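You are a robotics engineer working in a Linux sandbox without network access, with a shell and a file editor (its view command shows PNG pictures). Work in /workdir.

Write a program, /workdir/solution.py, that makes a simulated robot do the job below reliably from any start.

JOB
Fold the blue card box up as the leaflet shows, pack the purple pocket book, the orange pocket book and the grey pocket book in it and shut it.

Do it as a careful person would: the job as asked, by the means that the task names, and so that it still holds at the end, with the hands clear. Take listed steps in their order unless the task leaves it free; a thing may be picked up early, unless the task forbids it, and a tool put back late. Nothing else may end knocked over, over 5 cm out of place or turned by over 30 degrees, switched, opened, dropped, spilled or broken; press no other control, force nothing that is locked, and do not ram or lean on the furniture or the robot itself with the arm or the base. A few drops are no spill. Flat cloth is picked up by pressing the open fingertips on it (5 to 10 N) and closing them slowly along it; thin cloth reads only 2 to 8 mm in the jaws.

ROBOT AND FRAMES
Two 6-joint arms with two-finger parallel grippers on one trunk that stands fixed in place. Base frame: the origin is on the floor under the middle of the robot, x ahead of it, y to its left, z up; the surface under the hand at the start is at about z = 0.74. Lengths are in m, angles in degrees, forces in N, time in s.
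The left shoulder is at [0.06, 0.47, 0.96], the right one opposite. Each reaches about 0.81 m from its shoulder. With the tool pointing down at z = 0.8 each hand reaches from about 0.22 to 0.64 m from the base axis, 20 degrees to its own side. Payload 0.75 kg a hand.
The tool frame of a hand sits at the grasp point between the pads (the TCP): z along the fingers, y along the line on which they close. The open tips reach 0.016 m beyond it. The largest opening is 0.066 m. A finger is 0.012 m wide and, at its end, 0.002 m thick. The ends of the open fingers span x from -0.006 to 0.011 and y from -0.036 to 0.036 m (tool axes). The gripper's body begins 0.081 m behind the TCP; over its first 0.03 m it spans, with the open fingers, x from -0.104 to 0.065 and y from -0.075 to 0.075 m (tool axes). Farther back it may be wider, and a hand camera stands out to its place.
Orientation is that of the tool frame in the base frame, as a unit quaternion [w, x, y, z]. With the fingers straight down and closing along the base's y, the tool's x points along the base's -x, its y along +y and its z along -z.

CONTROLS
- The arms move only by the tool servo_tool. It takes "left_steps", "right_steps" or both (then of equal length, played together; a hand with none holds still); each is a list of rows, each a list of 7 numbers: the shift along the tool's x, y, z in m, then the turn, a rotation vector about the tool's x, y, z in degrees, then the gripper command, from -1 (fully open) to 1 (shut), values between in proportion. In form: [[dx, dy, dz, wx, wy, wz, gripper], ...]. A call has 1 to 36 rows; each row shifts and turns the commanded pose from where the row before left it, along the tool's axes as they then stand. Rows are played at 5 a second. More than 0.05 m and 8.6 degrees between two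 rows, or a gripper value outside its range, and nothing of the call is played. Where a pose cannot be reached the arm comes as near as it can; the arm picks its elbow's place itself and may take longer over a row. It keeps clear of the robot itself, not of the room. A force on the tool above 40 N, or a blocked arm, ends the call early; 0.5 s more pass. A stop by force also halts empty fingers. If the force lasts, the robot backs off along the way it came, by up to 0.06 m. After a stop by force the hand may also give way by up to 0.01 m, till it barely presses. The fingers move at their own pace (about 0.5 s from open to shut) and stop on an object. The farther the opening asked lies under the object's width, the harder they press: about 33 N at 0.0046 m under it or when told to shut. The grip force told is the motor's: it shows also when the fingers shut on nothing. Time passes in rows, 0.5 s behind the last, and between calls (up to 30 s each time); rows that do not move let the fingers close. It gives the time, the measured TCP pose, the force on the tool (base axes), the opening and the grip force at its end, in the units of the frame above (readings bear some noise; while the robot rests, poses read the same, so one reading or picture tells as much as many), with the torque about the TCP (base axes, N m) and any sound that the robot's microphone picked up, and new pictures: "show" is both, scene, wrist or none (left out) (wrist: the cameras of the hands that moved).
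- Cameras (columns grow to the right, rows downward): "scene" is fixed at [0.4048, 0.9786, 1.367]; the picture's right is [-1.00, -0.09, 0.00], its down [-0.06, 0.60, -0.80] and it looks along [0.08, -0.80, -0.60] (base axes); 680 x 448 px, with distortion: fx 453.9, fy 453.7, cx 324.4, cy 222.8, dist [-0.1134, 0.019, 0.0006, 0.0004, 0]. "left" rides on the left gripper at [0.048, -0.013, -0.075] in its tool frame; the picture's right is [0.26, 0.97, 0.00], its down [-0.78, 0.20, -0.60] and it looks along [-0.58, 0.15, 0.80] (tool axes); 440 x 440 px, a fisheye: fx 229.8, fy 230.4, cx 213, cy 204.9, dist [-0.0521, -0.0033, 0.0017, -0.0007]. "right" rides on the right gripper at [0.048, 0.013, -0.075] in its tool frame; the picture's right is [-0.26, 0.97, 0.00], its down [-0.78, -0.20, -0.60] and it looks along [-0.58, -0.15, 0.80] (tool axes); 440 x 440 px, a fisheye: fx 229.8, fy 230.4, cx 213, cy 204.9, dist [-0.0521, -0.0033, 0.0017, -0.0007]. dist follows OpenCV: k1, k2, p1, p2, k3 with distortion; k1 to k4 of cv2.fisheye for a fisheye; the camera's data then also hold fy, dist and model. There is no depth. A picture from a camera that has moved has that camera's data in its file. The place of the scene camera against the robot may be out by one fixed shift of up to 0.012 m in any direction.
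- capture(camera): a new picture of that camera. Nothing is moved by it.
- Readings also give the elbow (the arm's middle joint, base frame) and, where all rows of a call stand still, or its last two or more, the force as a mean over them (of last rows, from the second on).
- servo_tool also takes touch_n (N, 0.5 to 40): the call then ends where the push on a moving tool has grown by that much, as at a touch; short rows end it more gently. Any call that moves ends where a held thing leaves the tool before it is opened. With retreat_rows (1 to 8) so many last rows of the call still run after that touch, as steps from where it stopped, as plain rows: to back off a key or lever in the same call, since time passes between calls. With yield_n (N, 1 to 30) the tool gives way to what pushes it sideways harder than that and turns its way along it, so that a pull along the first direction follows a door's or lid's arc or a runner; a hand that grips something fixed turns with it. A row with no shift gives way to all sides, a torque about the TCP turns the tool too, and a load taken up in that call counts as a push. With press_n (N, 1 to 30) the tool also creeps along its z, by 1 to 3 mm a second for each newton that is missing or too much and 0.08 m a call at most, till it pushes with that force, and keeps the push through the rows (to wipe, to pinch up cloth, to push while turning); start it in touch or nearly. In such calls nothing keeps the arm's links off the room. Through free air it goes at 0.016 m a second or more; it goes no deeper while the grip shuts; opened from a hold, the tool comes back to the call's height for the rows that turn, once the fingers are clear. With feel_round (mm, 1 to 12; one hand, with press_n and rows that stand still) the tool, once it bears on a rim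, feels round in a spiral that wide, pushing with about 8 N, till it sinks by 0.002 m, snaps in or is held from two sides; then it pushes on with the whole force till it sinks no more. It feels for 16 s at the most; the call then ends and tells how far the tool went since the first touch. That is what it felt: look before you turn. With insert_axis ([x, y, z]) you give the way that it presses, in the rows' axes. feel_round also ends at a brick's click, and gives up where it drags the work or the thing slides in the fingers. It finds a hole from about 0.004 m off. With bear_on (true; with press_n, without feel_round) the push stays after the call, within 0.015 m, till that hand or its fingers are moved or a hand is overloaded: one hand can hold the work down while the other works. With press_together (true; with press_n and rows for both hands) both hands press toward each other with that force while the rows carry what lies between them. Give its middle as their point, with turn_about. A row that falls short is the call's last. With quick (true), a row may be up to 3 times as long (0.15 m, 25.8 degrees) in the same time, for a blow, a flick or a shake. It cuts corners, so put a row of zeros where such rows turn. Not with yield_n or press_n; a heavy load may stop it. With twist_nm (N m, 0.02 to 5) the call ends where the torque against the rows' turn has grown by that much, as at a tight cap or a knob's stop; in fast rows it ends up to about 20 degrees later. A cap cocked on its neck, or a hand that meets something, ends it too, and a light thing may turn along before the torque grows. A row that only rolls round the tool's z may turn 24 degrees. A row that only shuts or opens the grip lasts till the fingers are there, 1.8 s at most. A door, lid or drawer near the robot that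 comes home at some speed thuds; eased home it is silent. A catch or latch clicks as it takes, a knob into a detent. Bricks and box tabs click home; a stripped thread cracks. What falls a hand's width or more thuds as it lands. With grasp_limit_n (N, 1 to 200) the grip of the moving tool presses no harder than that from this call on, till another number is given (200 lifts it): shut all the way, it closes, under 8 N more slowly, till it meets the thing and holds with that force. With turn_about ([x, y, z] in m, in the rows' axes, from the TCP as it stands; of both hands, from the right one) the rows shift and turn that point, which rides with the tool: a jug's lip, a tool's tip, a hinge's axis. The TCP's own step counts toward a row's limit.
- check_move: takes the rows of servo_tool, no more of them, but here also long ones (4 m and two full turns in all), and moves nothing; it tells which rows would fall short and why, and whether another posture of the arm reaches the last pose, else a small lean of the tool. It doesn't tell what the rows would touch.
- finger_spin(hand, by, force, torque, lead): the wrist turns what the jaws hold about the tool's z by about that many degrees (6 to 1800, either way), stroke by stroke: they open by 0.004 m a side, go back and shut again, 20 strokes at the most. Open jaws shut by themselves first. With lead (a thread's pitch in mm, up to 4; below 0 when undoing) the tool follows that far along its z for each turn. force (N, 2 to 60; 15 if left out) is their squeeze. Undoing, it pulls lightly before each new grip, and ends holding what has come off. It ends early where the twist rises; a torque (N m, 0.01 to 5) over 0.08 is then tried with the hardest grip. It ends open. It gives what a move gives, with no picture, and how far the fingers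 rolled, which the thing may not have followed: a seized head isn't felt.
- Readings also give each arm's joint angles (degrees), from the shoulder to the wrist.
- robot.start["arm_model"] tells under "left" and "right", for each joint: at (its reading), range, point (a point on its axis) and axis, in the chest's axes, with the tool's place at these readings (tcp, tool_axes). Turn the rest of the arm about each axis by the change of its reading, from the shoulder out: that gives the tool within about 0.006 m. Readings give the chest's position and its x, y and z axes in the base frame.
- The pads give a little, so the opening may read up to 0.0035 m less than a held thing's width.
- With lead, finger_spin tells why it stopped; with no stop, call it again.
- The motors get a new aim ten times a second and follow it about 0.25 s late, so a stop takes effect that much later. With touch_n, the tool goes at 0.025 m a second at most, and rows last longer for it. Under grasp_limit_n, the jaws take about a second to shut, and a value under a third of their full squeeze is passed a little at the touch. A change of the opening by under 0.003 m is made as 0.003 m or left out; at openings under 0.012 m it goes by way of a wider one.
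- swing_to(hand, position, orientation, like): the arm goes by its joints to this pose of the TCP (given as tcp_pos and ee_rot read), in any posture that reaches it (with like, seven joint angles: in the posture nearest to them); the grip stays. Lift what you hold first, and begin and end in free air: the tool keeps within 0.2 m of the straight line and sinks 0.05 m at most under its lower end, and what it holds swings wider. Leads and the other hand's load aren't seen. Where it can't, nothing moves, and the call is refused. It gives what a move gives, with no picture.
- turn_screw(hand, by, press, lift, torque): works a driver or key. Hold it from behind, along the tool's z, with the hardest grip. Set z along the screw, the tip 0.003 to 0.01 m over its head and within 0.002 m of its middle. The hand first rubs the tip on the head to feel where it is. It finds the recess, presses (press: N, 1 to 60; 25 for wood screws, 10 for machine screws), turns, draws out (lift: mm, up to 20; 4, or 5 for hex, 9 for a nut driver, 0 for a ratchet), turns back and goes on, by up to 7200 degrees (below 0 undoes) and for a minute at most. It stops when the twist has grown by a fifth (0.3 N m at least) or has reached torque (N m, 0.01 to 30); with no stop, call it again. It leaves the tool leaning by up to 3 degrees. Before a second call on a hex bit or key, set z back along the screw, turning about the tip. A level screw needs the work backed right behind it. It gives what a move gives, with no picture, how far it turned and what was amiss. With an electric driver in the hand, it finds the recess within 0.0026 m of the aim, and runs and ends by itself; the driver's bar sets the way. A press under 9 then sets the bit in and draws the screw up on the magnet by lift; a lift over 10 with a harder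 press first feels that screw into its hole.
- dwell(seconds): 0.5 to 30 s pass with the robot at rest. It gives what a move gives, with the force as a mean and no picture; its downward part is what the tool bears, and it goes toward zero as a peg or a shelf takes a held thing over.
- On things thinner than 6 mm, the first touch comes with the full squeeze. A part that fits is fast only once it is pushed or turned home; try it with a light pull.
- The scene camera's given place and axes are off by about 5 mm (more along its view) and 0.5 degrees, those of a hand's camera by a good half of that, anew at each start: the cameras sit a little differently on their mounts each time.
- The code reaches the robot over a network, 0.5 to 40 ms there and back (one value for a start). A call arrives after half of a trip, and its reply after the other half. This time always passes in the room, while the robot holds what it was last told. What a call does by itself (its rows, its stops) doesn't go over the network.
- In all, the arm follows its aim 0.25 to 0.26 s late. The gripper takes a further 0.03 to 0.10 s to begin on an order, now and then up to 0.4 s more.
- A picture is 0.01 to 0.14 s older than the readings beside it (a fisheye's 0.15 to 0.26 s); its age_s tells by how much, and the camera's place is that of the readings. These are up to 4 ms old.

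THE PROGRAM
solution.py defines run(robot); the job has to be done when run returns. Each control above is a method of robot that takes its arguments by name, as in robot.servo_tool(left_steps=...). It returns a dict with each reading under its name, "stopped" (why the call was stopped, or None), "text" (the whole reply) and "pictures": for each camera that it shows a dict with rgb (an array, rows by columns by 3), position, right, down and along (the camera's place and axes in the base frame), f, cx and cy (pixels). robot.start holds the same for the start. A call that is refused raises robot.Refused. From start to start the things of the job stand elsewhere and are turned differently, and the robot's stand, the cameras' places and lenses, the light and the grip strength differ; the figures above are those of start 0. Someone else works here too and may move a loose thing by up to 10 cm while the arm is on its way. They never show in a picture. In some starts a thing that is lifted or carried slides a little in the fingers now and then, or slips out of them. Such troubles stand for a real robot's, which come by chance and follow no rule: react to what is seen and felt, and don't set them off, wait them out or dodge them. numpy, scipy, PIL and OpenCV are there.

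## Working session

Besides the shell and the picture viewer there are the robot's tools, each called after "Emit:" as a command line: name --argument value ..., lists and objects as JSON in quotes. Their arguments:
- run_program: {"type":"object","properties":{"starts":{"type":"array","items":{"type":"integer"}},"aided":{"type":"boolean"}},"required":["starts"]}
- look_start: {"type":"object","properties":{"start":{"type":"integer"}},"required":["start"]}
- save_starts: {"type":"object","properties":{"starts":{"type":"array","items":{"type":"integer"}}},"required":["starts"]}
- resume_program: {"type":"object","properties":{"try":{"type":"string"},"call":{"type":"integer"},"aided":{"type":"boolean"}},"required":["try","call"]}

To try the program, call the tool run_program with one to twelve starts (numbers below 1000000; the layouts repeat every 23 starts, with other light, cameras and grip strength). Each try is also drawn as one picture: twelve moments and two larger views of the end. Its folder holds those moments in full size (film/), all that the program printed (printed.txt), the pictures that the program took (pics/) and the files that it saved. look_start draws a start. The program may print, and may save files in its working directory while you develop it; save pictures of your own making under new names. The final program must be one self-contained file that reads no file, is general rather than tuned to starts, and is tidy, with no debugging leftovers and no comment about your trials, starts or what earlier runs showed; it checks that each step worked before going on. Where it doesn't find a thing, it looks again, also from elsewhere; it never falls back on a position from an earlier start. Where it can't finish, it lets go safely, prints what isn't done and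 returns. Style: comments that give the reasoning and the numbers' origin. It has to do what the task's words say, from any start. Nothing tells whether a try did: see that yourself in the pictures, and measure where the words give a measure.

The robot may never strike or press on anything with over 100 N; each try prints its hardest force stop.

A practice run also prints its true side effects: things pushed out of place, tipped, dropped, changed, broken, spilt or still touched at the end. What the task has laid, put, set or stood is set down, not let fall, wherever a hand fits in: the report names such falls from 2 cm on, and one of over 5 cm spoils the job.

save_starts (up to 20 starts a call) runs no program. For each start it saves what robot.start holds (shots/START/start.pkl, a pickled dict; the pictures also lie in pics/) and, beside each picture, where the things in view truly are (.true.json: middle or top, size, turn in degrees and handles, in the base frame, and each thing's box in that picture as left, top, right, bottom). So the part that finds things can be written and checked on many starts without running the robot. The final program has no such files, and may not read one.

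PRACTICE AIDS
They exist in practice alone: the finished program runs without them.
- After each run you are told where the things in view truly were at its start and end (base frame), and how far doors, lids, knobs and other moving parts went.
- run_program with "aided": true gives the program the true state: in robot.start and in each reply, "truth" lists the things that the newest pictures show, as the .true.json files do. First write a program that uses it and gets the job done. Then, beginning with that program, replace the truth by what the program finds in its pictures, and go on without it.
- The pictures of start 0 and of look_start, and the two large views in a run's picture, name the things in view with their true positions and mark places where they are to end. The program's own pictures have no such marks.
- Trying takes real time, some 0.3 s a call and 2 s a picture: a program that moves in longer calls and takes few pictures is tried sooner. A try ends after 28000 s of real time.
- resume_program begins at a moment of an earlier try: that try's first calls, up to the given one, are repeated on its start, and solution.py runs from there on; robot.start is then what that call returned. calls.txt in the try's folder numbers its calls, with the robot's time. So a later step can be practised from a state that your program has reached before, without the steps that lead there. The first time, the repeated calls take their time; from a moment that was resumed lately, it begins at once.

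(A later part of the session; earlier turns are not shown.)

Emit:
run_program --starts '[49,57,61,67,68,69]' --aided true

```text
start 49: the program ran to its end; ended at 1591 s after 921 calls; force stops 0; side effects: none; picture: runs/093_start49/film.png
truly, at the start (base frame, m): blue card box middle [0.443, 0.251, 0.741], turned -75.0 degrees; purple pocket book middle [0.375, 0.045, 0.748], turned 65.0 degrees; blue card box inside top [0.445, 0.251, 0.743], turned -75.0 degrees; orange pocket book middle [0.491, 0.015, 0.748], turned 159.0 degrees; grey pocket book middle [0.587, -0.202, 0.748], turned 128.0 degrees; blue card box front wall middle [0.358, 0.227, 0.741], turned to -0.0 degrees (shut 90.0, open 0.0); blue card box wall top middle [0.332, 0.22, 0.741], turned to -0.0 degrees (shut 90.0, open 0.0); blue card box inner wall middle [0.306, 0.213, 0.741], turned to -0.0 degrees (shut 90.0, open 0.0); letter i block middle [0.343, -0.133, 0.752], turned -86.0 degrees; blue card box left front ear middle [0.322, 0.353, 0.741], turned to -0.0 degrees (shut 90.0, open 0.0); blue card box right front ear middle [0.391, 0.101, 0.741], turned to -0.0 degrees (shut 90.0, open 0.0); blue card box left side middle [0.409, 0.377, 0.741], turned to 0.0 degrees (shut 90.0, open 0.0); blue card box right side middle [0.478, 0.125, 0.741], turned to 0.0 degrees (shut 90.0, open 0.0); blue card box back wall middle [0.528, 0.274, 0.741], turned to -0.0 degrees (shut 90.0, open 0.0); blue card box left back ear middle [0.493, 0.4, 0.741], turned to 0.0 degrees (shut 90.0, open 0.0); blue card box right back ear middle [0.562, 0.148, 0.741], turned to 0.0 degrees (shut 90.0, open 0.0)
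truly, at the end (base frame, m): blue card box inside top [0.363, 0.249, 0.743], turned -78.0 degrees; blue card box left lid wing middle [0.345, 0.349, 0.771], turned to 89.8 degrees (shut 90.0, open 0.0); blue card box left side middle [0.339, 0.353, 0.766], turned to 90.2 degrees (shut 90.0, open 0.0); blue card box lid middle [0.368, 0.25, 0.789], turned to 93.5 degrees (shut 90.0, open 0.0); blue card box wall top middle [0.301, 0.236, 0.789], turned to 94.7 degrees (shut 90.0, open 0.0); blue card box lid flap middle [0.31, 0.238, 0.768], turned to 86.0 degrees (shut 90.0, open 0.0); blue card box inner wall middle [0.305, 0.237, 0.765], turned to 84.5 degrees (shut 90.0, open 0.0); blue card box front wall middle [0.298, 0.235, 0.766], turned to 89.4 degrees (shut 90.0, open 0.0); blue card box back wall middle [0.425, 0.262, 0.766], turned to 87.4 degrees (shut 90.0, open 0.0); blue card box right side middle [0.383, 0.144, 0.766], turned to 89.8 degrees (shut 90.0, open 0.0); letter r block middle [0.568, -0.304, 0.752], turned -94.0 degrees; iron type frame middle [0.614, -0.459, 0.75], turned -95.0 degrees; letter i block middle [0.343, -0.133, 0.752], turned -86.0 degrees
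truly, parts that move: blue card box front wall turns from 90 (shut) to 0 (open) degrees: -0 at the start, -0.1 to 90.9 on the way, 89.4 at the end; blue card box wall top turns from 90 (shut) to 0 (open) degrees: -0 at the start, -0 to 139.2 on the way, 94.7 at the end; blue card box inner wall turns from 90 (shut) to 0 (open) degrees: -0 at the start, -1.1 to 108.6 on the way, 84.5 at the end; blue card box left front ear turns from 90 (shut) to 0 (open) degrees: -0 at the start, -69.9 to 149.4 on the way, 89.6 at the end; blue card box right front ear turns from 90 (shut) to 0 (open) degrees: -0 at the start, -43.9 to 151.9 on the way, 89.6 at the end; blue card box left side turns from 90 (shut) to 0 (open) degrees: 0 at the start, 0 to 158.2 on the way, 90.2 at the end; blue card box right side turns from 90 (shut) to 0 (open) degrees: 0 at the start, 0 to 152.8 on the way, 89.8 at the end; blue card box back wall turns from 90 (shut) to 0 (open) degrees: -0 at the start, -0.7 to 90.5 on the way, 87.4 at the end

start 57: the program ran to its end; ended at 1865 s after 1111 calls; force stops 0; side effects: none; picture: runs/093_start57/film.png
truly, at the start (base frame, m): blue card box middle [0.353, 0.349, 0.741], turned -107.0 degrees; purple pocket book middle [0.349, 0.001, 0.748], turned -69.0 degrees; blue card box inside top [0.355, 0.348, 0.743], turned -107.0 degrees; orange pocket book middle [0.529, 0.073, 0.748], turned -164.0 degrees; grey pocket book middle [0.424, -0.194, 0.748], turned -90.0 degrees; letter i block middle [0.295, -0.07, 0.752], turned -75.0 degrees; blue card box front wall middle [0.269, 0.374, 0.741], turned to -0.0 degrees (shut 90.0, open 0.0); blue card box back wall middle [0.438, 0.323, 0.741], turned to -0.0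 degrees (shut 90.0, open 0.0); blue card box wall top middle [0.242, 0.382, 0.741], turned to -0.0 degrees (shut 90.0, open 0.0); blue card box right side middle [0.316, 0.223, 0.741], turned to 0.0 degrees (shut 90.0, open 0.0); blue card box inner wall middle [0.217, 0.389, 0.741], turned to -0.0 degrees (shut 90.0, open 0.0); blue card box right front ear middle [0.23, 0.249, 0.741], turned to -0.0 degrees (shut 90.0, open 0.0); blue card box right back ear middle [0.4, 0.199, 0.741], turned to 0.0 degrees (shut 90.0, open 0.0); blue card box left side middle [0.391, 0.474, 0.741], turned to 0.0 degrees (shut 90.0, open 0.0); blue card box left front ear middle [0.304, 0.499, 0.741], turned to -0.0 degrees (shut 90.0, open 0.0); blue card box left back ear middle [0.475, 0.449, 0.741], turned to 0.0 degrees (shut 90.0, open 0.0)
truly, at the end (base frame, m): blue card box inside top [0.347, 0.235, 0.743], turned -79.0 degrees; blue card box left lid wing middle [0.33, 0.335, 0.769], turned to 92.3 degrees (shut 90.0, open 0.0); blue card box left side middle [0.324, 0.339, 0.766], turned to 90.5 degrees (shut 90.0, open 0.0); blue card box lid middle [0.352, 0.236, 0.787], turned to 94.8 degrees (shut 90.0, open 0.0); blue card box wall top middle [0.285, 0.223, 0.789], turned to 94.9 degrees (shut 90.0, open 0.0); blue card box lid flap middle [0.293, 0.224, 0.765], turned to 84.4 degrees (shut 90.0, open 0.0); blue card box inner wall middle [0.289, 0.224, 0.765], turned to 84.7 degrees (shut 90.0, open 0.0); blue card box front wall middle [0.282, 0.222, 0.766], turned to 89.4 degrees (shut 90.0, open 0.0); blue card box back wall middle [0.409, 0.248, 0.766], turned to 87.5 degrees (shut 90.0, open 0.0); blue card box right side middle [0.366, 0.131, 0.766],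 turned to 90.7 degrees (shut 90.0, open 0.0)
truly, parts that move: blue card box front wall turns from 90 (shut) to 0 (open) degrees: -0 at the start, -0.1 to 90 on the way, 89.4 at the end; blue card box back wall turns from 90 (shut) to 0 (open) degrees: -0 at the start, -0.7 to 90.5 on the way, 87.5 at the end; blue card box wall top turns from 90 (shut) to 0 (open) degrees: -0 at the start, -0 to 140.3 on the way, 94.9 at the end; blue card box right side turns from 90 (shut) to 0 (open) degrees: 0 at the start, 0 to 152.2 on the way, 90.7 at the end; blue card box inner wall turns from 90 (shut) to 0 (open) degrees: -0 at the start, -1.1 to 109.7 on the way, 84.7 at the end; blue card box right front ear turns from 90 (shut) to 0 (open) degrees: -0 at the start, -47.2 to 151.6 on the way, 89.6 at the end; blue card box right back ear turns from 90 (shut) to 0 (open) degrees: 0 at the start, -47.2 to 150.4 on the way, 89.5 at the end; blue card box left side turns from 90 (shut) to 0 (open) degrees: 0 at the start, 0 to 156.7 on the way, 90.5 at the end

start 61: the program ran to its end; ended at 1904 s after 1144 calls; force stops 0; side effects: none; picture: runs/093_start61/film.png
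truly, at the start (base frame, m): blue card box middle [0.377, 0.317, 0.741], turned -68.0 degrees; purple pocket book middle [0.536, -0.058, 0.748], turned -52.0 degrees; blue card box inside top [0.378, 0.318, 0.743], turned -68.0 degrees; orange pocket book middle [0.344, -0.131, 0.748], turned -32.0 degrees; grey pocket book middle [0.377, 0.072, 0.748], turned -61.0 degrees; blue card box front wall middle [0.295, 0.285, 0.741], turned to -0.0 degrees (shut 90.0, open 0.0); blue card box back wall middle [0.459, 0.35, 0.741], turned to -0.0 degrees (shut 90.0, open 0.0); blue card box wall top middle [0.269, 0.274, 0.741], turned to -0.0 degrees (shut 90.0, open 0.0); blue card box right side middle [0.425, 0.196, 0.741], turned to 0.0 degrees (shut 90.0, open 0.0); blue card box inner wall middle [0.244, 0.264, 0.741], turned to -0.0 degrees (shut 90.0, open 0.0); blue card box right front ear middle [0.342, 0.163, 0.741], turned to -0.0 degrees (shut 90.0, open 0.0); blue card box left side middle [0.328, 0.439, 0.741], turned to 0.0 degrees (shut 90.0, open 0.0); blue card box right back ear middle [0.507, 0.229, 0.741], turned to 0.0 degrees (shut 90.0, open 0.0); blue card box left front ear middle [0.245, 0.405, 0.741], turned to -0.0 degrees (shut 90.0, open 0.0); blue card box left back ear middle [0.41, 0.471, 0.741], turned to 0.0 degrees (shut 90.0, open 0.0); blue card box lid middle [0.536, 0.381, 0.741], turned to -0.0 degrees (shut 90.0, open 0.0)
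truly, at the end (base frame, m): blue card box inside top [0.344, 0.21, 0.743], turned -76.0 degrees; blue card box left lid wing middle [0.322, 0.309, 0.769], turned to 91.3 degrees (shut 90.0, open 0.0); blue card box left side middle [0.316, 0.313, 0.766], turned to 90.1 degrees (shut 90.0, open 0.0); blue card box lid middle [0.349, 0.211, 0.787], turned to 94.9 degrees (shut 90.0, open 0.0); blue card box wall top middle [0.283, 0.195, 0.789], turned to 93.5 degrees (shut 90.0, open 0.0); blue card box back wall middle [0.405, 0.225, 0.766], turned to 87.5 degrees (shut 90.0, open 0.0); blue card box lid flap middle [0.291, 0.197, 0.765], turned to 84.7 degrees (shut 90.0, open 0.0); blue card box inner wall middle [0.286, 0.196, 0.766], turned to 85.7 degrees (shut 90.0, open 0.0); blue card box front wall middle [0.279, 0.194, 0.766], turned to 89.4 degrees (shut 90.0, open 0.0); iron type frame middle [0.592, -0.328, 0.75], turned -90.0 degrees
truly, parts that move: blue card box front wall turns from 90 (shut) to 0 (open) degrees: -0 at the start, -0.9 to 90.5 on the way, 89.4 at the end; blue card box back wall turns from 90 (shut) to 0 (open) degrees: -0 at the start, -0.8 to 90.5 on the way, 87.5 at the end; blue card box wall top turns from 90 (shut) to 0 (open) degrees: -0 at the start, -0 to 137.6 on the way, 93.5 at the end; blue card box right side turns from 90 (shut) to 0 (open) degrees: 0 at the start, 0 to 158.7 on the way, 90.8 at the end; blue card box inner wall turns from 90 (shut) to 0 (open) degrees: -0 at the start, -1.1 to 109.3 on the way, 85.7 at the end; blue card box right front ear turns from 90 (shut) to 0 (open) degrees: -0 at the start, -71.6 to 151.1 on the way, 89.6 at the end; blue card box left side turns from 90 (shut) to 0 (open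) degrees: 0 at the start, 0 to 157.8 on the way, 90.1 at the end; blue card box right back ear turns from 90 (shut) to 0 (open) degrees: 0 at the start, -71.5 to 152 on the way, 89.5 at the end

start 67: the program ran to its end; ended at 2156 s after 1292 calls; force stops 0; side effects: none; picture: runs/093_start67/film.png
truly, at the start (base frame, m): blue card box middle [0.499, 0.335, 0.741], turned 107.0 degrees; purple pocket book middle [0.458, -0.039, 0.748], turned 88.0 degrees; blue card box inside top [0.497, 0.335, 0.743], turned 107.0 degrees; orange pocket book middle [0.578, 0.107, 0.748], turned 177.0 degrees; grey pocket book middle [0.358, -0.144, 0.748], turned 144.0 degrees; letter i block middle [0.282, 0.028, 0.752], turned -88.0 degrees; blue card box left lid wing middle [0.367, 0.17, 0.741], turned to 0.0 degrees (shut 90.0, open 0.0); letter r block middle [0.503, -0.149, 0.752], turned -96.0 degrees; blue card box back wall middle [0.414, 0.31, 0.741], turned to -0.0 degrees (shut 90.0, open 0.0); blue card box lid middle [0.335, 0.286, 0.741], turned to 0.0 degrees (shut 90.0, open 0.0); blue card box left back ear middle [0.452, 0.185, 0.741], turned to 0.0 degrees (shut 90.0, open 0.0); blue card box right lid wing middle [0.297, 0.399, 0.741], turned to 0.0 degrees (shut 90.0, open 0.0); blue card box right back ear middle [0.377, 0.435, 0.741], turned to 0.0 degrees (shut 90.0, open 0.0); blue card box lid flap middle [0.259, 0.263, 0.741], turned to 0.0 degrees (shut 90.0, open 0.0); star block middle [0.573, -0.157, 0.752], turned -95.0 degrees; blue card box right side middle [0.461, 0.46, 0.741], turned to 0.0 degrees (shut 90.0, open 0.0)
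truly, at the end (base frame, m): blue card box inside top [0.325, 0.215, 0.743], turned -72.0 degrees; blue card box left lid wing middle [0.296, 0.313, 0.769], turned to 90.5 degrees (shut 90.0, open 0.0); blue card box left side middle [0.29, 0.316, 0.766], turned to 90.7 degrees (shut 90.0, open 0.0); blue card box lid middle [0.33, 0.217, 0.787], turned to 95.1 degrees (shut 90.0, open 0.0); blue card box wall top middle [0.265, 0.196, 0.789], turned to 94.6 degrees (shut 90.0, open 0.0); blue card box back wall middle [0.385, 0.235, 0.766], turned to 87.5 degrees (shut 90.0, open 0.0); blue card box lid flap middle [0.273, 0.198, 0.764], turned to 83.5 degrees (shut 90.0, open 0.0); blue card box inner wall middle [0.268, 0.197, 0.765], turned to 85.4 degrees (shut 90.0, open 0.0); blue card box front wall middle [0.262, 0.195, 0.766], turned to 89.5 degrees (shut 90.0, open 0.0); iron type frame middle [0.546, -0.305, 0.75], turned -97.0 degrees
truly, parts that move: blue card box left lid wing turns from 90 (shut) to 0 (open) degrees: 0 at the start, 0 to 157 on the way, 90.5 at the end; blue card box back wall turns from 90 (shut) to 0 (open) degrees: -0 at the start, -0.7 to 90.5 on the way, 87.5 at the end; blue card box lid turns from 90 (shut) to 0 (open) degrees: 0 at the start, -0.1 to 95.1 on the way, 95.1 at the end; blue card box left back ear turns from 90 (shut) to 0 (open) degrees: 0 at the start, -71.2 to 153 on the way, 89.5 at the end; blue card box right lid wing turns from 90 (shut) to 0 (open) degrees: 0 at the start, 0 to 155.8 on the way, 89.4 at the end; blue card box right back ear turns from 90 (shut) to 0 (open) degrees: 0 at the start, -66 to 151 on the way, 89.5 at the end; blue card box lid flap turns from 90 (shut) to 0 (open) degrees: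 0 at the start, 0 to 106.1 on the way, 83.5 at the end; blue card box right side turns from 90 (shut) to 0 (open) degrees: 0 at the start, -0.1 to 157 on the way, 91.3 at the end

start 68: the program ran to its end; ended at 1850 s after 1110 calls; force stops 0; side effects: none; picture: runs/093_start68/film.png
truly, at the start (base frame, m): blue card box middle [0.397, 0.185, 0.741], turned -86.0 degrees; purple pocket book middle [0.469, -0.091, 0.748], turned -103.0 degrees; blue card box inside top [0.398, 0.185, 0.743], turned -86.0 degrees; orange pocket book middle [0.344, -0.14, 0.748], turned 75.0 degrees; grey pocket book middle [0.592, -0.212, 0.748], turned -157.0 degrees; letter i block middle [0.262, -0.199, 0.752], turned -87.0 degrees; blue card box front wall middle [0.308, 0.179, 0.741], turned to -0.0 degrees (shut 90.0, open 0.0); blue card box wall top middle [0.281, 0.178, 0.741], turned to -0.0 degrees (shut 90.0, open 0.0); blue card box inner wall middle [0.254, 0.176, 0.741], turned to -0.0 degrees (shut 90.0, open 0.0); blue card box right front ear middle [0.315, 0.049, 0.741], turned to -0.0 degrees (shut 90.0, open 0.0); blue card box right side middle [0.405, 0.055, 0.741], turned to 0.0 degrees (shut 90.0, open 0.0); blue card box left front ear middle [0.298, 0.31, 0.741], turned to -0.0 degrees (shut 90.0, open 0.0); blue card box back wall middle [0.485, 0.191, 0.741], turned to -0.0 degrees (shut 90.0, open 0.0); blue card box left side middle [0.388, 0.315, 0.741], turned to 0.0 degrees (shut 90.0, open 0.0); blue card box right back ear middle [0.492, 0.06, 0.741], turned to 0.0 degrees (shut 90.0, open 0.0); blue card box left back ear middle [0.476, 0.321, 0.741], turned to 0.0 degrees (shut 90.0, open 0.0)
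truly, at the end (base frame, m): blue card box inside top [0.32, 0.228, 0.743], turned -68.0 degrees; blue card box left lid wing middle [0.285, 0.323, 0.771], turned to 91.4 degrees (shut 90.0, open 0.0); blue card box left side middle [0.279, 0.326, 0.766], turned to 91.5 degrees (shut 90.0, open 0.0); blue card box lid middle [0.325, 0.23, 0.789], turned to 93.2 degrees (shut 90.0, open 0.0); letter r block middle [0.485, -0.374, 0.752], turned -95.0 degrees; blue card box back wall middle [0.379, 0.251, 0.766], turned to 87.4 degrees (shut 90.0, open 0.0); blue card box wall top middle [0.261, 0.205, 0.789], turned to 94.9 degrees (shut 90.0, open 0.0); blue card box lid flap middle [0.269, 0.208, 0.768], turned to 86.4 degrees (shut 90.0, open 0.0); blue card box inner wall middle [0.265, 0.206, 0.765], turned to 84.3 degrees (shut 90.0, open 0.0); iron type frame middle [0.529, -0.529, 0.75], turned -96.0 degrees; blue card box front wall middle [0.258, 0.204, 0.766], turned to 89.4 degrees (shut 90.0, open 0.0); letter i block middle [0.262, -0.199, 0.752], turned -87.0 degrees; star block middle [0.554, -0.381, 0.752], turned -94.0 degrees; blue card box right side middle [0.357, 0.129, 0.766], turned to 91.1 degrees (shut 90.0, open 0.0)
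truly, parts that move: blue card box front wall turns from 90 (shut) to 0 (open) degrees: -0 at the start, -0.1 to 90.4 on the way, 89.4 at the end; blue card box wall top turns from 90 (shut) to 0 (open) degrees: -0 at the start, -0 to 145.5 on the way, 94.9 at the end; blue card box inner wall turns from 90 (shut) to 0 (open) degrees: -0 at the start, -1.2 to 110.2 on the way, 84.3 at the end; blue card box right front ear turns from 90 (shut) to 0 (open) degrees: -0 at the start, -71 to 152.3 on the way, 89.6 at the end; blue card box right side turns from 90 (shut) to 0 (open) degrees: 0 at the start, 0 to 158.7 on the way, 91.1 at the end; blue card box left front ear turns from 90 (shut) to 0 (open) degrees: -0 at the start, -62.6 to 143.2 on the way, 89.6 at the end; blue card box back wall turns from 90 (shut) to 0 (open) degrees: -0 at the start, -0.6 to 90.5 on the way, 87.4 at the end; blue card box left side turns from 90 (shut) to 0 (open) degrees: 0 at the start, -0.1 to 155.9 on the way, 91.5 at the end

start 69: the program ran to its end; ended at 1540 s after 889 calls; force stops 0; side effects: none; picture: runs/093_start69/film.png
truly, at the start (base frame, m): blue card box middle [0.435, 0.38, 0.741], turned -69.0 degrees; purple pocket book middle [0.607, 0.123, 0.748], turned 177.0 degrees; blue card box inside top [0.437, 0.38, 0.743], turned -69.0 degrees; orange pocket book middle [0.441, 0.113, 0.748], turned -138.0 degrees; grey pocket book middle [0.369, -0.145, 0.748], turned 179.0 degrees; letter i block middle [0.288, -0.001, 0.752], turned -83.0 degrees; blue card box wall top middle [0.327, 0.338, 0.741], turned to -0.0 degrees (shut 90.0, open 0.0); blue card box front wall middle [0.352, 0.348, 0.741], turned to -0.0 degrees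 (shut 90.0, open 0.0); blue card box inner wall middle [0.302, 0.329, 0.741], turned to -0.0 degrees (shut 90.0, open 0.0); blue card box left front ear middle [0.304, 0.469, 0.741], turned to -0.0 degrees (shut 90.0, open 0.0); blue card box right front ear middle [0.398, 0.226, 0.741], turned to -0.0 degrees (shut 90.0, open 0.0); blue card box left side middle [0.388, 0.502, 0.741], turned to 0.0 degrees (shut 90.0, open 0.0); blue card box right side middle [0.482, 0.258, 0.741], turned to 0.0 degrees (shut 90.0, open 0.0); blue card box back wall middle [0.517, 0.411, 0.741], turned to -0.0 degrees (shut 90.0, open 0.0); blue card box left back ear middle [0.47, 0.533, 0.741], turned to 0.0 degrees (shut 90.0, open 0.0); blue card box right back ear middle [0.563, 0.289, 0.741], turned to 0.0 degrees (shut 90.0, open 0.0)
truly, at the end (base frame, m): blue card box inside top [0.338, 0.217, 0.743], turned -72.0 degrees; blue card box left lid wing middle [0.31, 0.315, 0.769], turned to 88.8 degrees (shut 90.0, open 0.0); blue card box left side middle [0.304, 0.317, 0.766], turned to 91.2 degrees (shut 90.0, open 0.0); blue card box lid middle [0.343, 0.218, 0.787], turned to 95.1 degrees (shut 90.0, open 0.0); blue card box wall top middle [0.279, 0.197, 0.789], turned to 94.8 degrees (shut 90.0, open 0.0); blue card box back wall middle [0.399, 0.236, 0.766], turned to 87.5 degrees (shut 90.0, open 0.0); blue card box lid flap middle [0.287, 0.2, 0.764], turned to 84.5 degrees (shut 90.0, open 0.0); blue card box inner wall middle [0.282, 0.198, 0.765], turned to 84.3 degrees (shut 90.0, open 0.0); blue card box front wall middle [0.276, 0.196, 0.766], turned to 89.4 degrees (shut 90.0, open 0.0); iron type frame middle [0.574, -0.314, 0.75], turned -92.0 degrees
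truly, parts that move: blue card box wall top turns from 90 (shut) to 0 (open) degrees: -0 at the start, -0 to 138.6 on the way, 94.8 at the end; blue card box front wall turns from 90 (shut) to 0 (open) degrees: -0 at the start, -0.1 to 90.6 on the way, 89.4 at the end; blue card box inner wall turns from 90 (shut) to 0 (open) degrees: -0 at the start, -1.2 to 108.4 on the way, 84.3 at the end; blue card box left front ear turns from 90 (shut) to 0 (open) degrees: -0 at the start, -61.2 to 149.8 on the way, 89.6 at the end; blue card box right front ear turns from 90 (shut) to 0 (open) degrees: -0 at the start, -43.8 to 151.6 on the way, 89.6 at the end; blue card box left side turns from 90 (shut) to 0 (open) degrees: 0 at the start, 0 to 155.4 on the way, 91.2 at the end; blue card box right side turns from 90 (shut) to 0 (open) degrees: 0 at the start, 0 to 152.8 on the way, 90.1 at the end; blue card box back wall turns from 90 (shut) to 0 (open) degrees: -0 at the start, -0.6 to 90.5 on the way, 87.5 at the end
```

```bash
cd /workdir && cp -r src v/src_ctx14 && cat src/10_base.py src/20_arm.py
```

```text
import copy
import re
from collections import deque
from contextlib import suppress
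from itertools import islice

import cv2
import numpy as np
from scipy.ndimage import map_coordinates
from scipy.spatial.distance import cdist
from scipy.spatial.transform import Rotation

# Lengths are in mm and angles in degrees throughout; only the robot's calls use metres.
TABLE = 740.0
X, Y, Z = np.eye(3)


class Failed(Exception):
    """A step that did not work and cannot be repaired."""


class Stopped(Failed):
    """A move that the robot cut short."""


def vec(*values):
    return np.array(values, float)


def unit(v):
    return np.asarray(v, float) / np.linalg.norm(v)


def sin(a):
    return np.sin(np.radians(a))


def cos(a):
    return np.cos(np.radians(a))


def asin(ratio):
    return np.degrees(np.arcsin(np.clip(ratio, -1, 1)))


def acos(ratio):
    return 90 - asin(ratio)


def atan2(y, x):
    return np.degrees(np.arctan2(y, x))


def wrap(a):
    return (a + 180.0) % 360.0 - 180.0


def rot_x(a):
    c, s = cos(a), sin(a)
    return np.array([[1, 0, 0], [0, c, -s], [0, s, c]])


def rot_y(a):
    c, s = cos(a), sin(a)
    return np.array([[c, 0, s], [0, 1, 0], [-s, 0, c]])


def rot_z(a):
    c, s = cos(a), sin(a)
    return np.array([[c, -s, 0], [s, c, 0], [0, 0, 1]])


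def rot(turn):
    return cv2.Rodrigues(np.radians(np.asarray(turn, float)))[0]


def turn_of(R):
    return np.degrees(Rotation.from_matrix(R).as_rotvec())


def pose(R=np.eye(3), p=(0, 0, 0)):
    T = np.eye(4)
    T[:3, :3], T[:3, 3] = R, p
    return T


def up(height):
    return pose(p=Z * height)


def inverse(T):
    return pose(T[:3, :3].T, -T[:3, :3].T @ T[:3, 3])


def apply(T, points):
    return np.asarray(points, float) @ T[:3, :3].T + T[:3, 3]


def about(point, R):
    """The turn R about a point."""
    return pose(R, point - R @ point)


def on_table(x, y, yaw):
    return pose(rot_z(yaw), (x, y, TABLE))


def yaw_of(T):
    return atan2(T[1, 0], T[0, 0])


def blend(A, B, u):
    turn = turn_of(A[:3, :3].T @ B[:3, :3])
    return pose(A[:3, :3] @ rot(turn * u), A[:3, 3] + (B[:3, 3] - A[:3, 3]) * u)


def apart(A, B):
    """Distance and angle between two poses."""
    return np.linalg.norm(A[:3, 3] - B[:3, 3]), np.linalg.norm(turn_of(A[:3, :3].T @ B[:3, :3]))


def axes(z, y):
    """Orientation with the given z axis and, as nearly as may be, the given y axis."""
    z = unit(z)
    y = unit(np.asarray(y, float) - z * (z @ y))
    return np.column_stack([np.cross(y, z), y, z])


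def gauss_newton(residuals, x, rounds=5, robust=3.0):
    """Least squares on whitened residuals; those beyond `robust` sigma count less and less."""
    x = np.array(x, float)
    for n in range(rounds):
        e = residuals(x)
        J = np.column_stack([(residuals(x + d) - e) / 1e-3 for d in 1e-3 * np.eye(len(x))])
        w = 1 / (1 + (e / robust) ** 2) if n > 1 else np.ones(len(e))
        x -= np.linalg.solve(J.T @ (J * w[:, None]), J.T @ (w * e))
    return x


# ------------------------------------------------------------------------------------------ arms

# Link lengths and joint ranges as robot.start["arm_model"] gives them. The upper arm is cranked.
UPPER_ARM, CRANK, FOREARM, HAND = 305.85, 11.227, 300.0, 199.7
JOINT_MIN = vec(-175, -104, 2, -175, -105, -175)
JOINT_MAX = vec(175, 70, 178, 175, 126, 175)
STRETCHED = 604.2    # from shoulder to wrist with the elbow bent by 20 degrees
WIDE, NARROW = 66.0, 12.5    # the largest opening, and the least to which the jaws go directly
# The middle of a fingertip's end in the tool frame, and the corner of it that the camera sees,
# which lies 1.8 mm outside the gripping face.
TIP = vec(2.3, 0, 16.5)
TIP_CORNER = vec(7.4, 1.8, 17.0)
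# Friction makes each joint rest this far behind its command; at the shoulder it grows with the
# load. Shoulder and elbow also sag under the arm's weight (degrees, and degrees per N m).
PLAY = vec(0.12, 0.05, 0.38, 0.2, 0.26, 0.2)
PLAY_PER_LOAD = vec(0, 0.09, 0, 0, 0, 0)
SAG_PER_LOAD = vec(0, 0.1, 0.1, 0.3, 0.3, 0)
GIVE = vec(0.5, 0.22, 0.25, 0.6, 0.6, 0)

DOWN = axes(-Z, Y)


def tool_at(point, R, local=TIP):
    """The tool pose with orientation R that puts a point of the tool at a given place."""
    return pose(R, np.asarray(point, float) - R @ local)


def finger(side, opening, margin=0):
    """Points round a finger, in the tool frame. It grows wider and thicker towards the hand."""
    return np.array([(TIP[0] + x * (7 + 22 * u + margin), side * (opening / 2 + y), TIP[2] + margin - 97 * u)
                     for u in np.linspace(0, 1, 5) for x in (-1, 1) for y in (-margin, 3 + 39 * u + margin)])


# The gripper's body with its camera, the rail on which the fingers run, and the wrist.
BODY = np.array([(x, y, z) for x in (-104, 65) for y in (-30, 30) for z in (-70, -111)]
                + [(x, y, -95) for x in (-12, 12) for y in (-77, 77)] + [(x, y, -230) for x in (-40, 40) for y in (-40, 40)])
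HAND_POINTS = np.vstack([finger(-1, WIDE), finger(1, WIDE), BODY])
HAND_SOLID = np.vstack([finger(-1, 0), finger(1, 0), np.mgrid[-104:66:13, -24:25:12, -111:-69:13.6].reshape(3, -1).T,
                        np.mgrid[-12:13:12, -77:78:11, -111:-94:16].reshape(3, -1).T, np.mgrid[-40:41:20, -40:41:20, -270:-110:20].reshape(3, -1).T])
# The robot's own stand reaches this far forward and this high.
STAND_FRONT, STAND_TOP = 180.0, 845.0


def hands_apart(A, B):
    """The room between two hands."""
    return cdist(apply(A, HAND_SOLID), apply(B, HAND_SOLID)).min()


class Arm:
    """One arm: its kinematics, the errors of its readings, and moves that allow for friction."""

    def __init__(self, link, name):
        self.link, self.name = link, name
        self.sign = 1 if name == "right" else -1
        self.shoulder = vec(60, -470 * self.sign, 960)
        self.offsets = np.zeros(6)      # true joint angles minus their readings
        self.bias = np.zeros((2, 6))    # lag not yet in the model, moving down and moving up
        self.opening = link.reply[name + "_opening"] * 1000
        self.take_stock()
        picture = link.robot.start["pictures"][name]
        self.given_mount = inverse(self.forward(self.reading())) @ Camera(picture).pose
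        self.mount = self.given_mount

    def take_stock(self):
        """Reckon the robot's command, on which all rows build. At the start and after a stop, it is
        the pose from which the arm has just settled."""
        self.aim = self.reading()                  # the joint readings that the last row was to bring
        self.heading = vec(0, 0.4, 0.4, 0, 0, 0)   # the way each joint last moved
        self.checks = 0                            # how often this reckoning has been checked since
        self.command = self.aim - self.lag(self.aim)
        self.sent = self.forward(self.command)

    def chain(self, q):
        """The tool's pose, the elbow, the wrist and the six joint axes."""
        turret = rot_z(self.sign * q[0])
        elbow = self.shoulder + UPPER_ARM * (turret @ rot_y(q[1] + CRANK))[:, 2]
        forearm = turret @ rot_y(q[1] + q[2])
        wrist = elbow + FOREARM * forearm[:, 2]
        rolled = forearm @ rot_z(self.sign * q[3])
        R = rolled @ rot_y(q[4]) @ rot_z(self.sign * q[5])
        joint_axes = np.array([self.sign * Z, turret[:, 1], turret[:, 1],
                               self.sign * forearm[:, 2], rolled[:, 1], self.sign * R[:, 2]])
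        return pose(R, wrist + HAND * R[:, 2]), elbow, wrist, joint_axes

    def forward(self, q):
        return self.chain(q)[0]

    def joints(self, T, near=None):
        """Joint angles for a tool pose, elbow up; None if it is too far away."""
        w = T[:3, 3] - HAND * T[:3, 2] - self.shoulder
        d = np.linalg.norm(w)
        if not 20 < d < UPPER_ARM + FOREARM - 0.1:
            return None
        yaw, slope = atan2(w[1], w[0]), atan2(np.hypot(w[0], w[1]), w[2])
        upper = slope - acos((UPPER_ARM**2 + d * d - FOREARM**2) / (2 * UPPER_ARM * d))
        fore = slope + acos((FOREARM**2 + d * d - UPPER_ARM**2) / (2 * FOREARM * d))
        M = (rot_z(yaw) @ rot_y(fore)).T @ T[:3, :3]
        pitch = acos(M[2, 2])
        roll, spin = self.sign * atan2(M[1, 2], M[0, 2]), self.sign * atan2(M[2, 1], -M[2, 0])
        first = [self.sign * yaw, upper - CRANK, fore - upper + CRANK]
        options = [vec(*first, roll, pitch, spin), vec(*first, roll + 180, -pitch, spin + 180)]
        if near is None:
            return options[0]
        return min((near + wrap(q - near) for q in options), key=lambda q: np.abs(q - near).sum())

    def ease(self, poses):
        """The room, in degrees or mm, that is left at the tightest pose of a path; below 0 it fails."""
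        room, q = np.inf, None
        for T in poses:
            q = self.joints(T, q)
            if q is None:
                return -100.0
            hand = apply(T, HAND_POINTS)
            stand = np.maximum(hand[:, 0] - STAND_FRONT, hand[:, 2] - STAND_TOP).min()
            # The elbow and the wrist also keep away from their stretched, singular postures.
            room = min(room, stand, *(q - JOINT_MIN), *(JOINT_MAX - q), q[2] - 20, q[4] - 12)
            if room < 0:
                break
        return room

    def reading(self):
        """The joint readings, sharpened with the TCP position, which is told more finely."""
        reply = self.link.reply
        q = np.delete(np.array(reply[self.name + "_joint angles"], float), 2)
        T, elbow, wrist, joint_axes = self.chain(q)
        pivots = np.array([self.shoulder, self.shoulder, elbow, wrist, wrist, wrist])
        J = np.radians(np.cross(joint_axes, T[:3, 3] - pivots)).T
        miss = np.array(reply[self.name + "_tcp_pos"]) * 1000 - T[:3, 3]
        return q + np.linalg.solve(J.T @ J + 4 * np.eye(6), J.T @ miss)

    def pose(self):
        """Where the tool truly is."""
        return self.forward(self.reading() + self.offsets)

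    def gap(self):
        return self.link.reply[self.name + "_opening"] * 1000

    def holds_book(self):
        return self.opening == 0 and self.gap() > 45

    def lag(self, q, push=(0, 0, 0)):
        """Reading minus command for joints that have come to rest while the fingertips push with a force."""
        T, elbow, wrist, joint_axes = self.chain(q)
        pivots = np.array([self.shoulder, self.shoulder, elbow, wrist, wrist, wrist])
        contact = (joint_axes * np.cross(apply(T, TIP) - pivots, -vec(*push) / 1000)).sum(1)
        load = np.zeros(6)
        # Upper arm, forearm and hand: rough masses in kg, their centres, the joints that bear them.
        for mass, centre, n in ((0.8, 0.3 * self.shoulder + 0.7 * elbow, 2),
                                (0.75, 0.45 * elbow + 0.55 * wrist, 3),
                                (0.9, wrist + T[:3, :3] @ vec(-20, 0, 80), 6)):
            load[:n] += (joint_axes * np.cross(centre - pivots, -0.00981 * mass * Z)).sum(1)[:n]
        bias = self.bias[0] * (1 - self.heading) / 2 + self.bias[1] * (1 + self.heading) / 2
        return SAG_PER_LOAD * load + GIVE * contact - self.heading * (PLAY + PLAY_PER_LOAD * np.abs(load + contact)) + bias

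    def commands(self, stops, speed, turn_speed, push):
        """Joint and grip commands that take the true tool through (pose, opening) stops.

        Speeds are per row."""
        here, steps = self.forward(self.aim + self.offsets), []
        for goal, opening in stops:
            self.opening = self.opening if opening is None else opening
            distance, angle = apart(here, goal)
            count = int(max(1, np.ceil(distance / speed - 0.01), np.ceil(angle / turn_speed - 0.01)))
            for n in range(1, count + 1):
                q = self.joints(blend(here, goal, n / count), self.aim + self.offsets)
                if q is None:
                    raise Failed("a pose is out of the %s arm's reach" % self.name)
                change = q - self.offsets - self.aim
                # A joint that has next to nothing to do stays put, held by its friction.
                moves = np.abs(change) > 0.05
                self.heading = np.where(moves, np.sign(change), self.heading)
                self.aim = self.aim + change * moves
                steps.append((self.aim - self.lag(self.aim, push), self.grip()))
            here = goal
        return steps

    def grip(self):
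        return float(np.clip(1 - 2 * self.opening / WIDE, -1, 1))

    def rows_to(self, command, grip):
        """The robot rounds each row to 0.1 mm and 0.01 degrees; unless that is tracked, the command drifts."""
        self.command, goal, rows = command, self.forward(command), []
        distance, angle = apart(self.sent, goal)
        for parts in np.arange(max(1, np.ceil(distance / 49), np.ceil(angle / 8.5)), 0, -1):
            step = inverse(self.sent) @ blend(self.sent, goal, 1 / parts)
            shift, turn = step[:3, 3].round(1), turn_of(step[:3, :3]).round(2)
            self.sent = self.sent @ pose(rot(turn), shift)
            rows.append([float(v) for v in (*shift / 1000, *turn, grip)])
        return rows

    def follow(self, stops, speed=30.0, turn_speed=6.0, rest=0, push=(0, 0, 0), **options):
        """Play a path through (pose, opening) stops while the fingertips push with a force."""
        holding, steps = self.holds_book(), self.commands(stops, speed, turn_speed, push)
        steps += steps[-1:] * rest
        while steps:
            rows, done = [], []
            for count, step in enumerate(steps):
                if len(rows) > 33:
                    break
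                rows += self.rows_to(*step)
                done += [count + 1] * (len(rows) - len(done))
            reply = self.link.call("servo_tool", **{self.name + "_steps": rows}, **options)
            stopped = reply["stopped"]
            if not stopped and "out of reach" in reply["text"]:
                self.take_stock()
                raise Stopped("the %s arm fell short of a pose" % self.name)
            if stopped:
                planned = self.aim, self.heading
                self.take_stock()
                if "left the tool" not in stopped or holding:
                    raise Stopped("the %s arm was %s" % (self.name, stopped))
                # Card that slides off a finger also ends a call, which does no harm: the path goes on from that row.
                self.aim, self.heading = planned
                row = re.search(r"row (\d+)", stopped)
                done = done[:int(row.group(1))] if row else done
            steps = steps[done[-1]:]

    def learn_lag(self):
        """After moves through free air, the mean error belongs to the reckoned command and the rest to the lag."""
        q = self.reading()
        self.checks += 1
        self.command = self.command + (q - self.command - self.lag(q)) / self.checks
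        self.sent = self.forward(self.command)
        left = np.clip(q - self.command - self.lag(q), -0.5, 0.5)
        for j, way in enumerate(self.heading):
            if way:
                self.bias[int(way > 0), j] += 0.6 * left[j]
                self.bias[int(way < 0), j] += 0.15 * left[j]
        self.aim = q

    def move(self, goal, opening=None, within=None, **options):
        """Go straight to a pose; with `within`, correct until the fingertips are that near."""
        # The last stretch is slow, or the joints overshoot and stick anywhere within their play.
        here = self.forward(self.aim + self.offsets)
        distance, angle = apart(here, goal)
        share = 1 / max(distance / 3, angle / 0.7, 1)
        ease = [(blend(here, goal, 1 - n * share), opening) for n in (4, 1) if n * share < 1]
        self.follow(ease + [(goal, opening)], **options)
        self.learn_lag()
        for _ in range(4 if within else 0):
            if np.linalg.norm(apply(self.pose(), TIP) - apply(goal, TIP)) < within:
                break
            self.follow([(goal, None)])
            self.learn_lag()

    def here(self):
        """The pose that the last move was to bring."""
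        return self.forward(self.aim + self.offsets)

    def raised(self, T, height):
        """A pose lifted until its fingertips are this far over the table, and drawn in if too far out."""
        T = up(max(0, TABLE + height - apply(T, TIP)[2])) @ T
        wrist = T[:3, 3] - HAND * T[:3, 2] - self.shoulder
        excess = np.hypot(*wrist[:2]) - np.sqrt(STRETCHED ** 2 - wrist[2] ** 2)
        return pose(p=-max(0, excess) * unit(wrist * (1, 1, 0))) @ T

    def rise(self, height, opening=None):
        if opening or apply(self.here(), TIP)[2] < TABLE + height - 1:
            self.follow([(self.raised(self.here(), min(h, height)), opening) for h in np.arange(60, height + 60, 60)])

    def travel(self, goal, opening=None):
        """Swing to a pose joint by joint, the fingertips never below the lower end of the way."""
        here = self.here()
        start, end = self.aim + self.offsets, self.joints(goal)
        if end is None:
            raise Failed("a pose is out of the %s arm's reach" % self.name)
        floor = min(apply(here, TIP)[2], apply(goal, TIP)[2]) - TABLE
        stops = [here]
        for u in np.linspace(0, 1, 141):
            T = self.raised(self.forward(start + (end - start) * u), floor)
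            distance, angle = apart(stops[-1], T)
            if distance > 35 or angle > 5.5:
                stops.append(T)
        self.follow([(T, opening) for T in stops[1:] + [goal]], speed=48, turn_speed=8.4)

    def view_pose(self, target, distance, across):
        """The most upright pose that puts a point in the picture's clear part, beyond the fingers.

        The jaws lie along `across`; None if there is no such pose."""
        tangent = unit(np.cross(target - self.shoulder, Z))
        for lean in range(0, 51, 10):
            options = [tool_at(target, rot(tangent * lean) @ axes(-Z, way * np.asarray(across)), vec(8, 0, distance))
                       for way in (1, -1)]
            options = [T for T in options if self.ease([T]) > 5]
            if options:
                return min(options, key=lambda T: np.abs(self.joints(T) - self.aim).max())
        return None

    def go(self, goal, height, opening=None):
        """Rise to a height over the table, unless the goal is near, and swing to above the goal."""
        here = self.here()
        if apart(here, goal)[1] > 12 or np.linalg.norm((apply(here, TIP) - apply(goal, TIP))[:2]) > 12:
            self.rise(height)
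            self.travel(self.raised(goal, height), opening)

    def park(self):
        """High in front of its own shoulder the arm is out of the other's way."""
        self.go(tool_at((280, self.shoulder[1], TABLE + 280), DOWN), 200)

    def look(self):
        """A picture from the hand's camera, placed where the calibration puts it."""
        # The picture is up to 0.26 s old, so the arm first comes fully to rest.
        reply = self.link.call("servo_tool", show="wrist", **{self.name + "_steps": [[0.0] * 6 + [self.grip()]]})
        camera = Camera(reply["pictures"][self.name])
        camera.joints = self.reading()
        camera.opening = reply[self.name + "_opening"] * 1000
        camera.pose = self.pose() @ self.mount
        # In strong light the fingers look brown, so they are blacked out.
        camera.rgb = camera.raw.copy()
        for side in (-1, 1):
            pixels = camera.project(finger(side, camera.opening, 3), self.mount)
            cv2.fillConvexPoly(camera.rgb, cv2.convexHull(pixels.astype(np.int32)), (0, 0, 0))
        return camera


class Link:
    """The robot's calls, keeping the latest readings and counting the clicks that are heard."""

    def __init__(self, robot):
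        self.robot, self.reply, self.clicks = robot, robot.start, 0

    def call(self, control, **arguments):
        reply = getattr(self.robot, control)(**arguments)
        self.reply = {**self.reply, **reply}
        self.clicks += sum(sounds.count("click") for sounds in re.findall("heard:.*", reply["text"]))
        return reply
```

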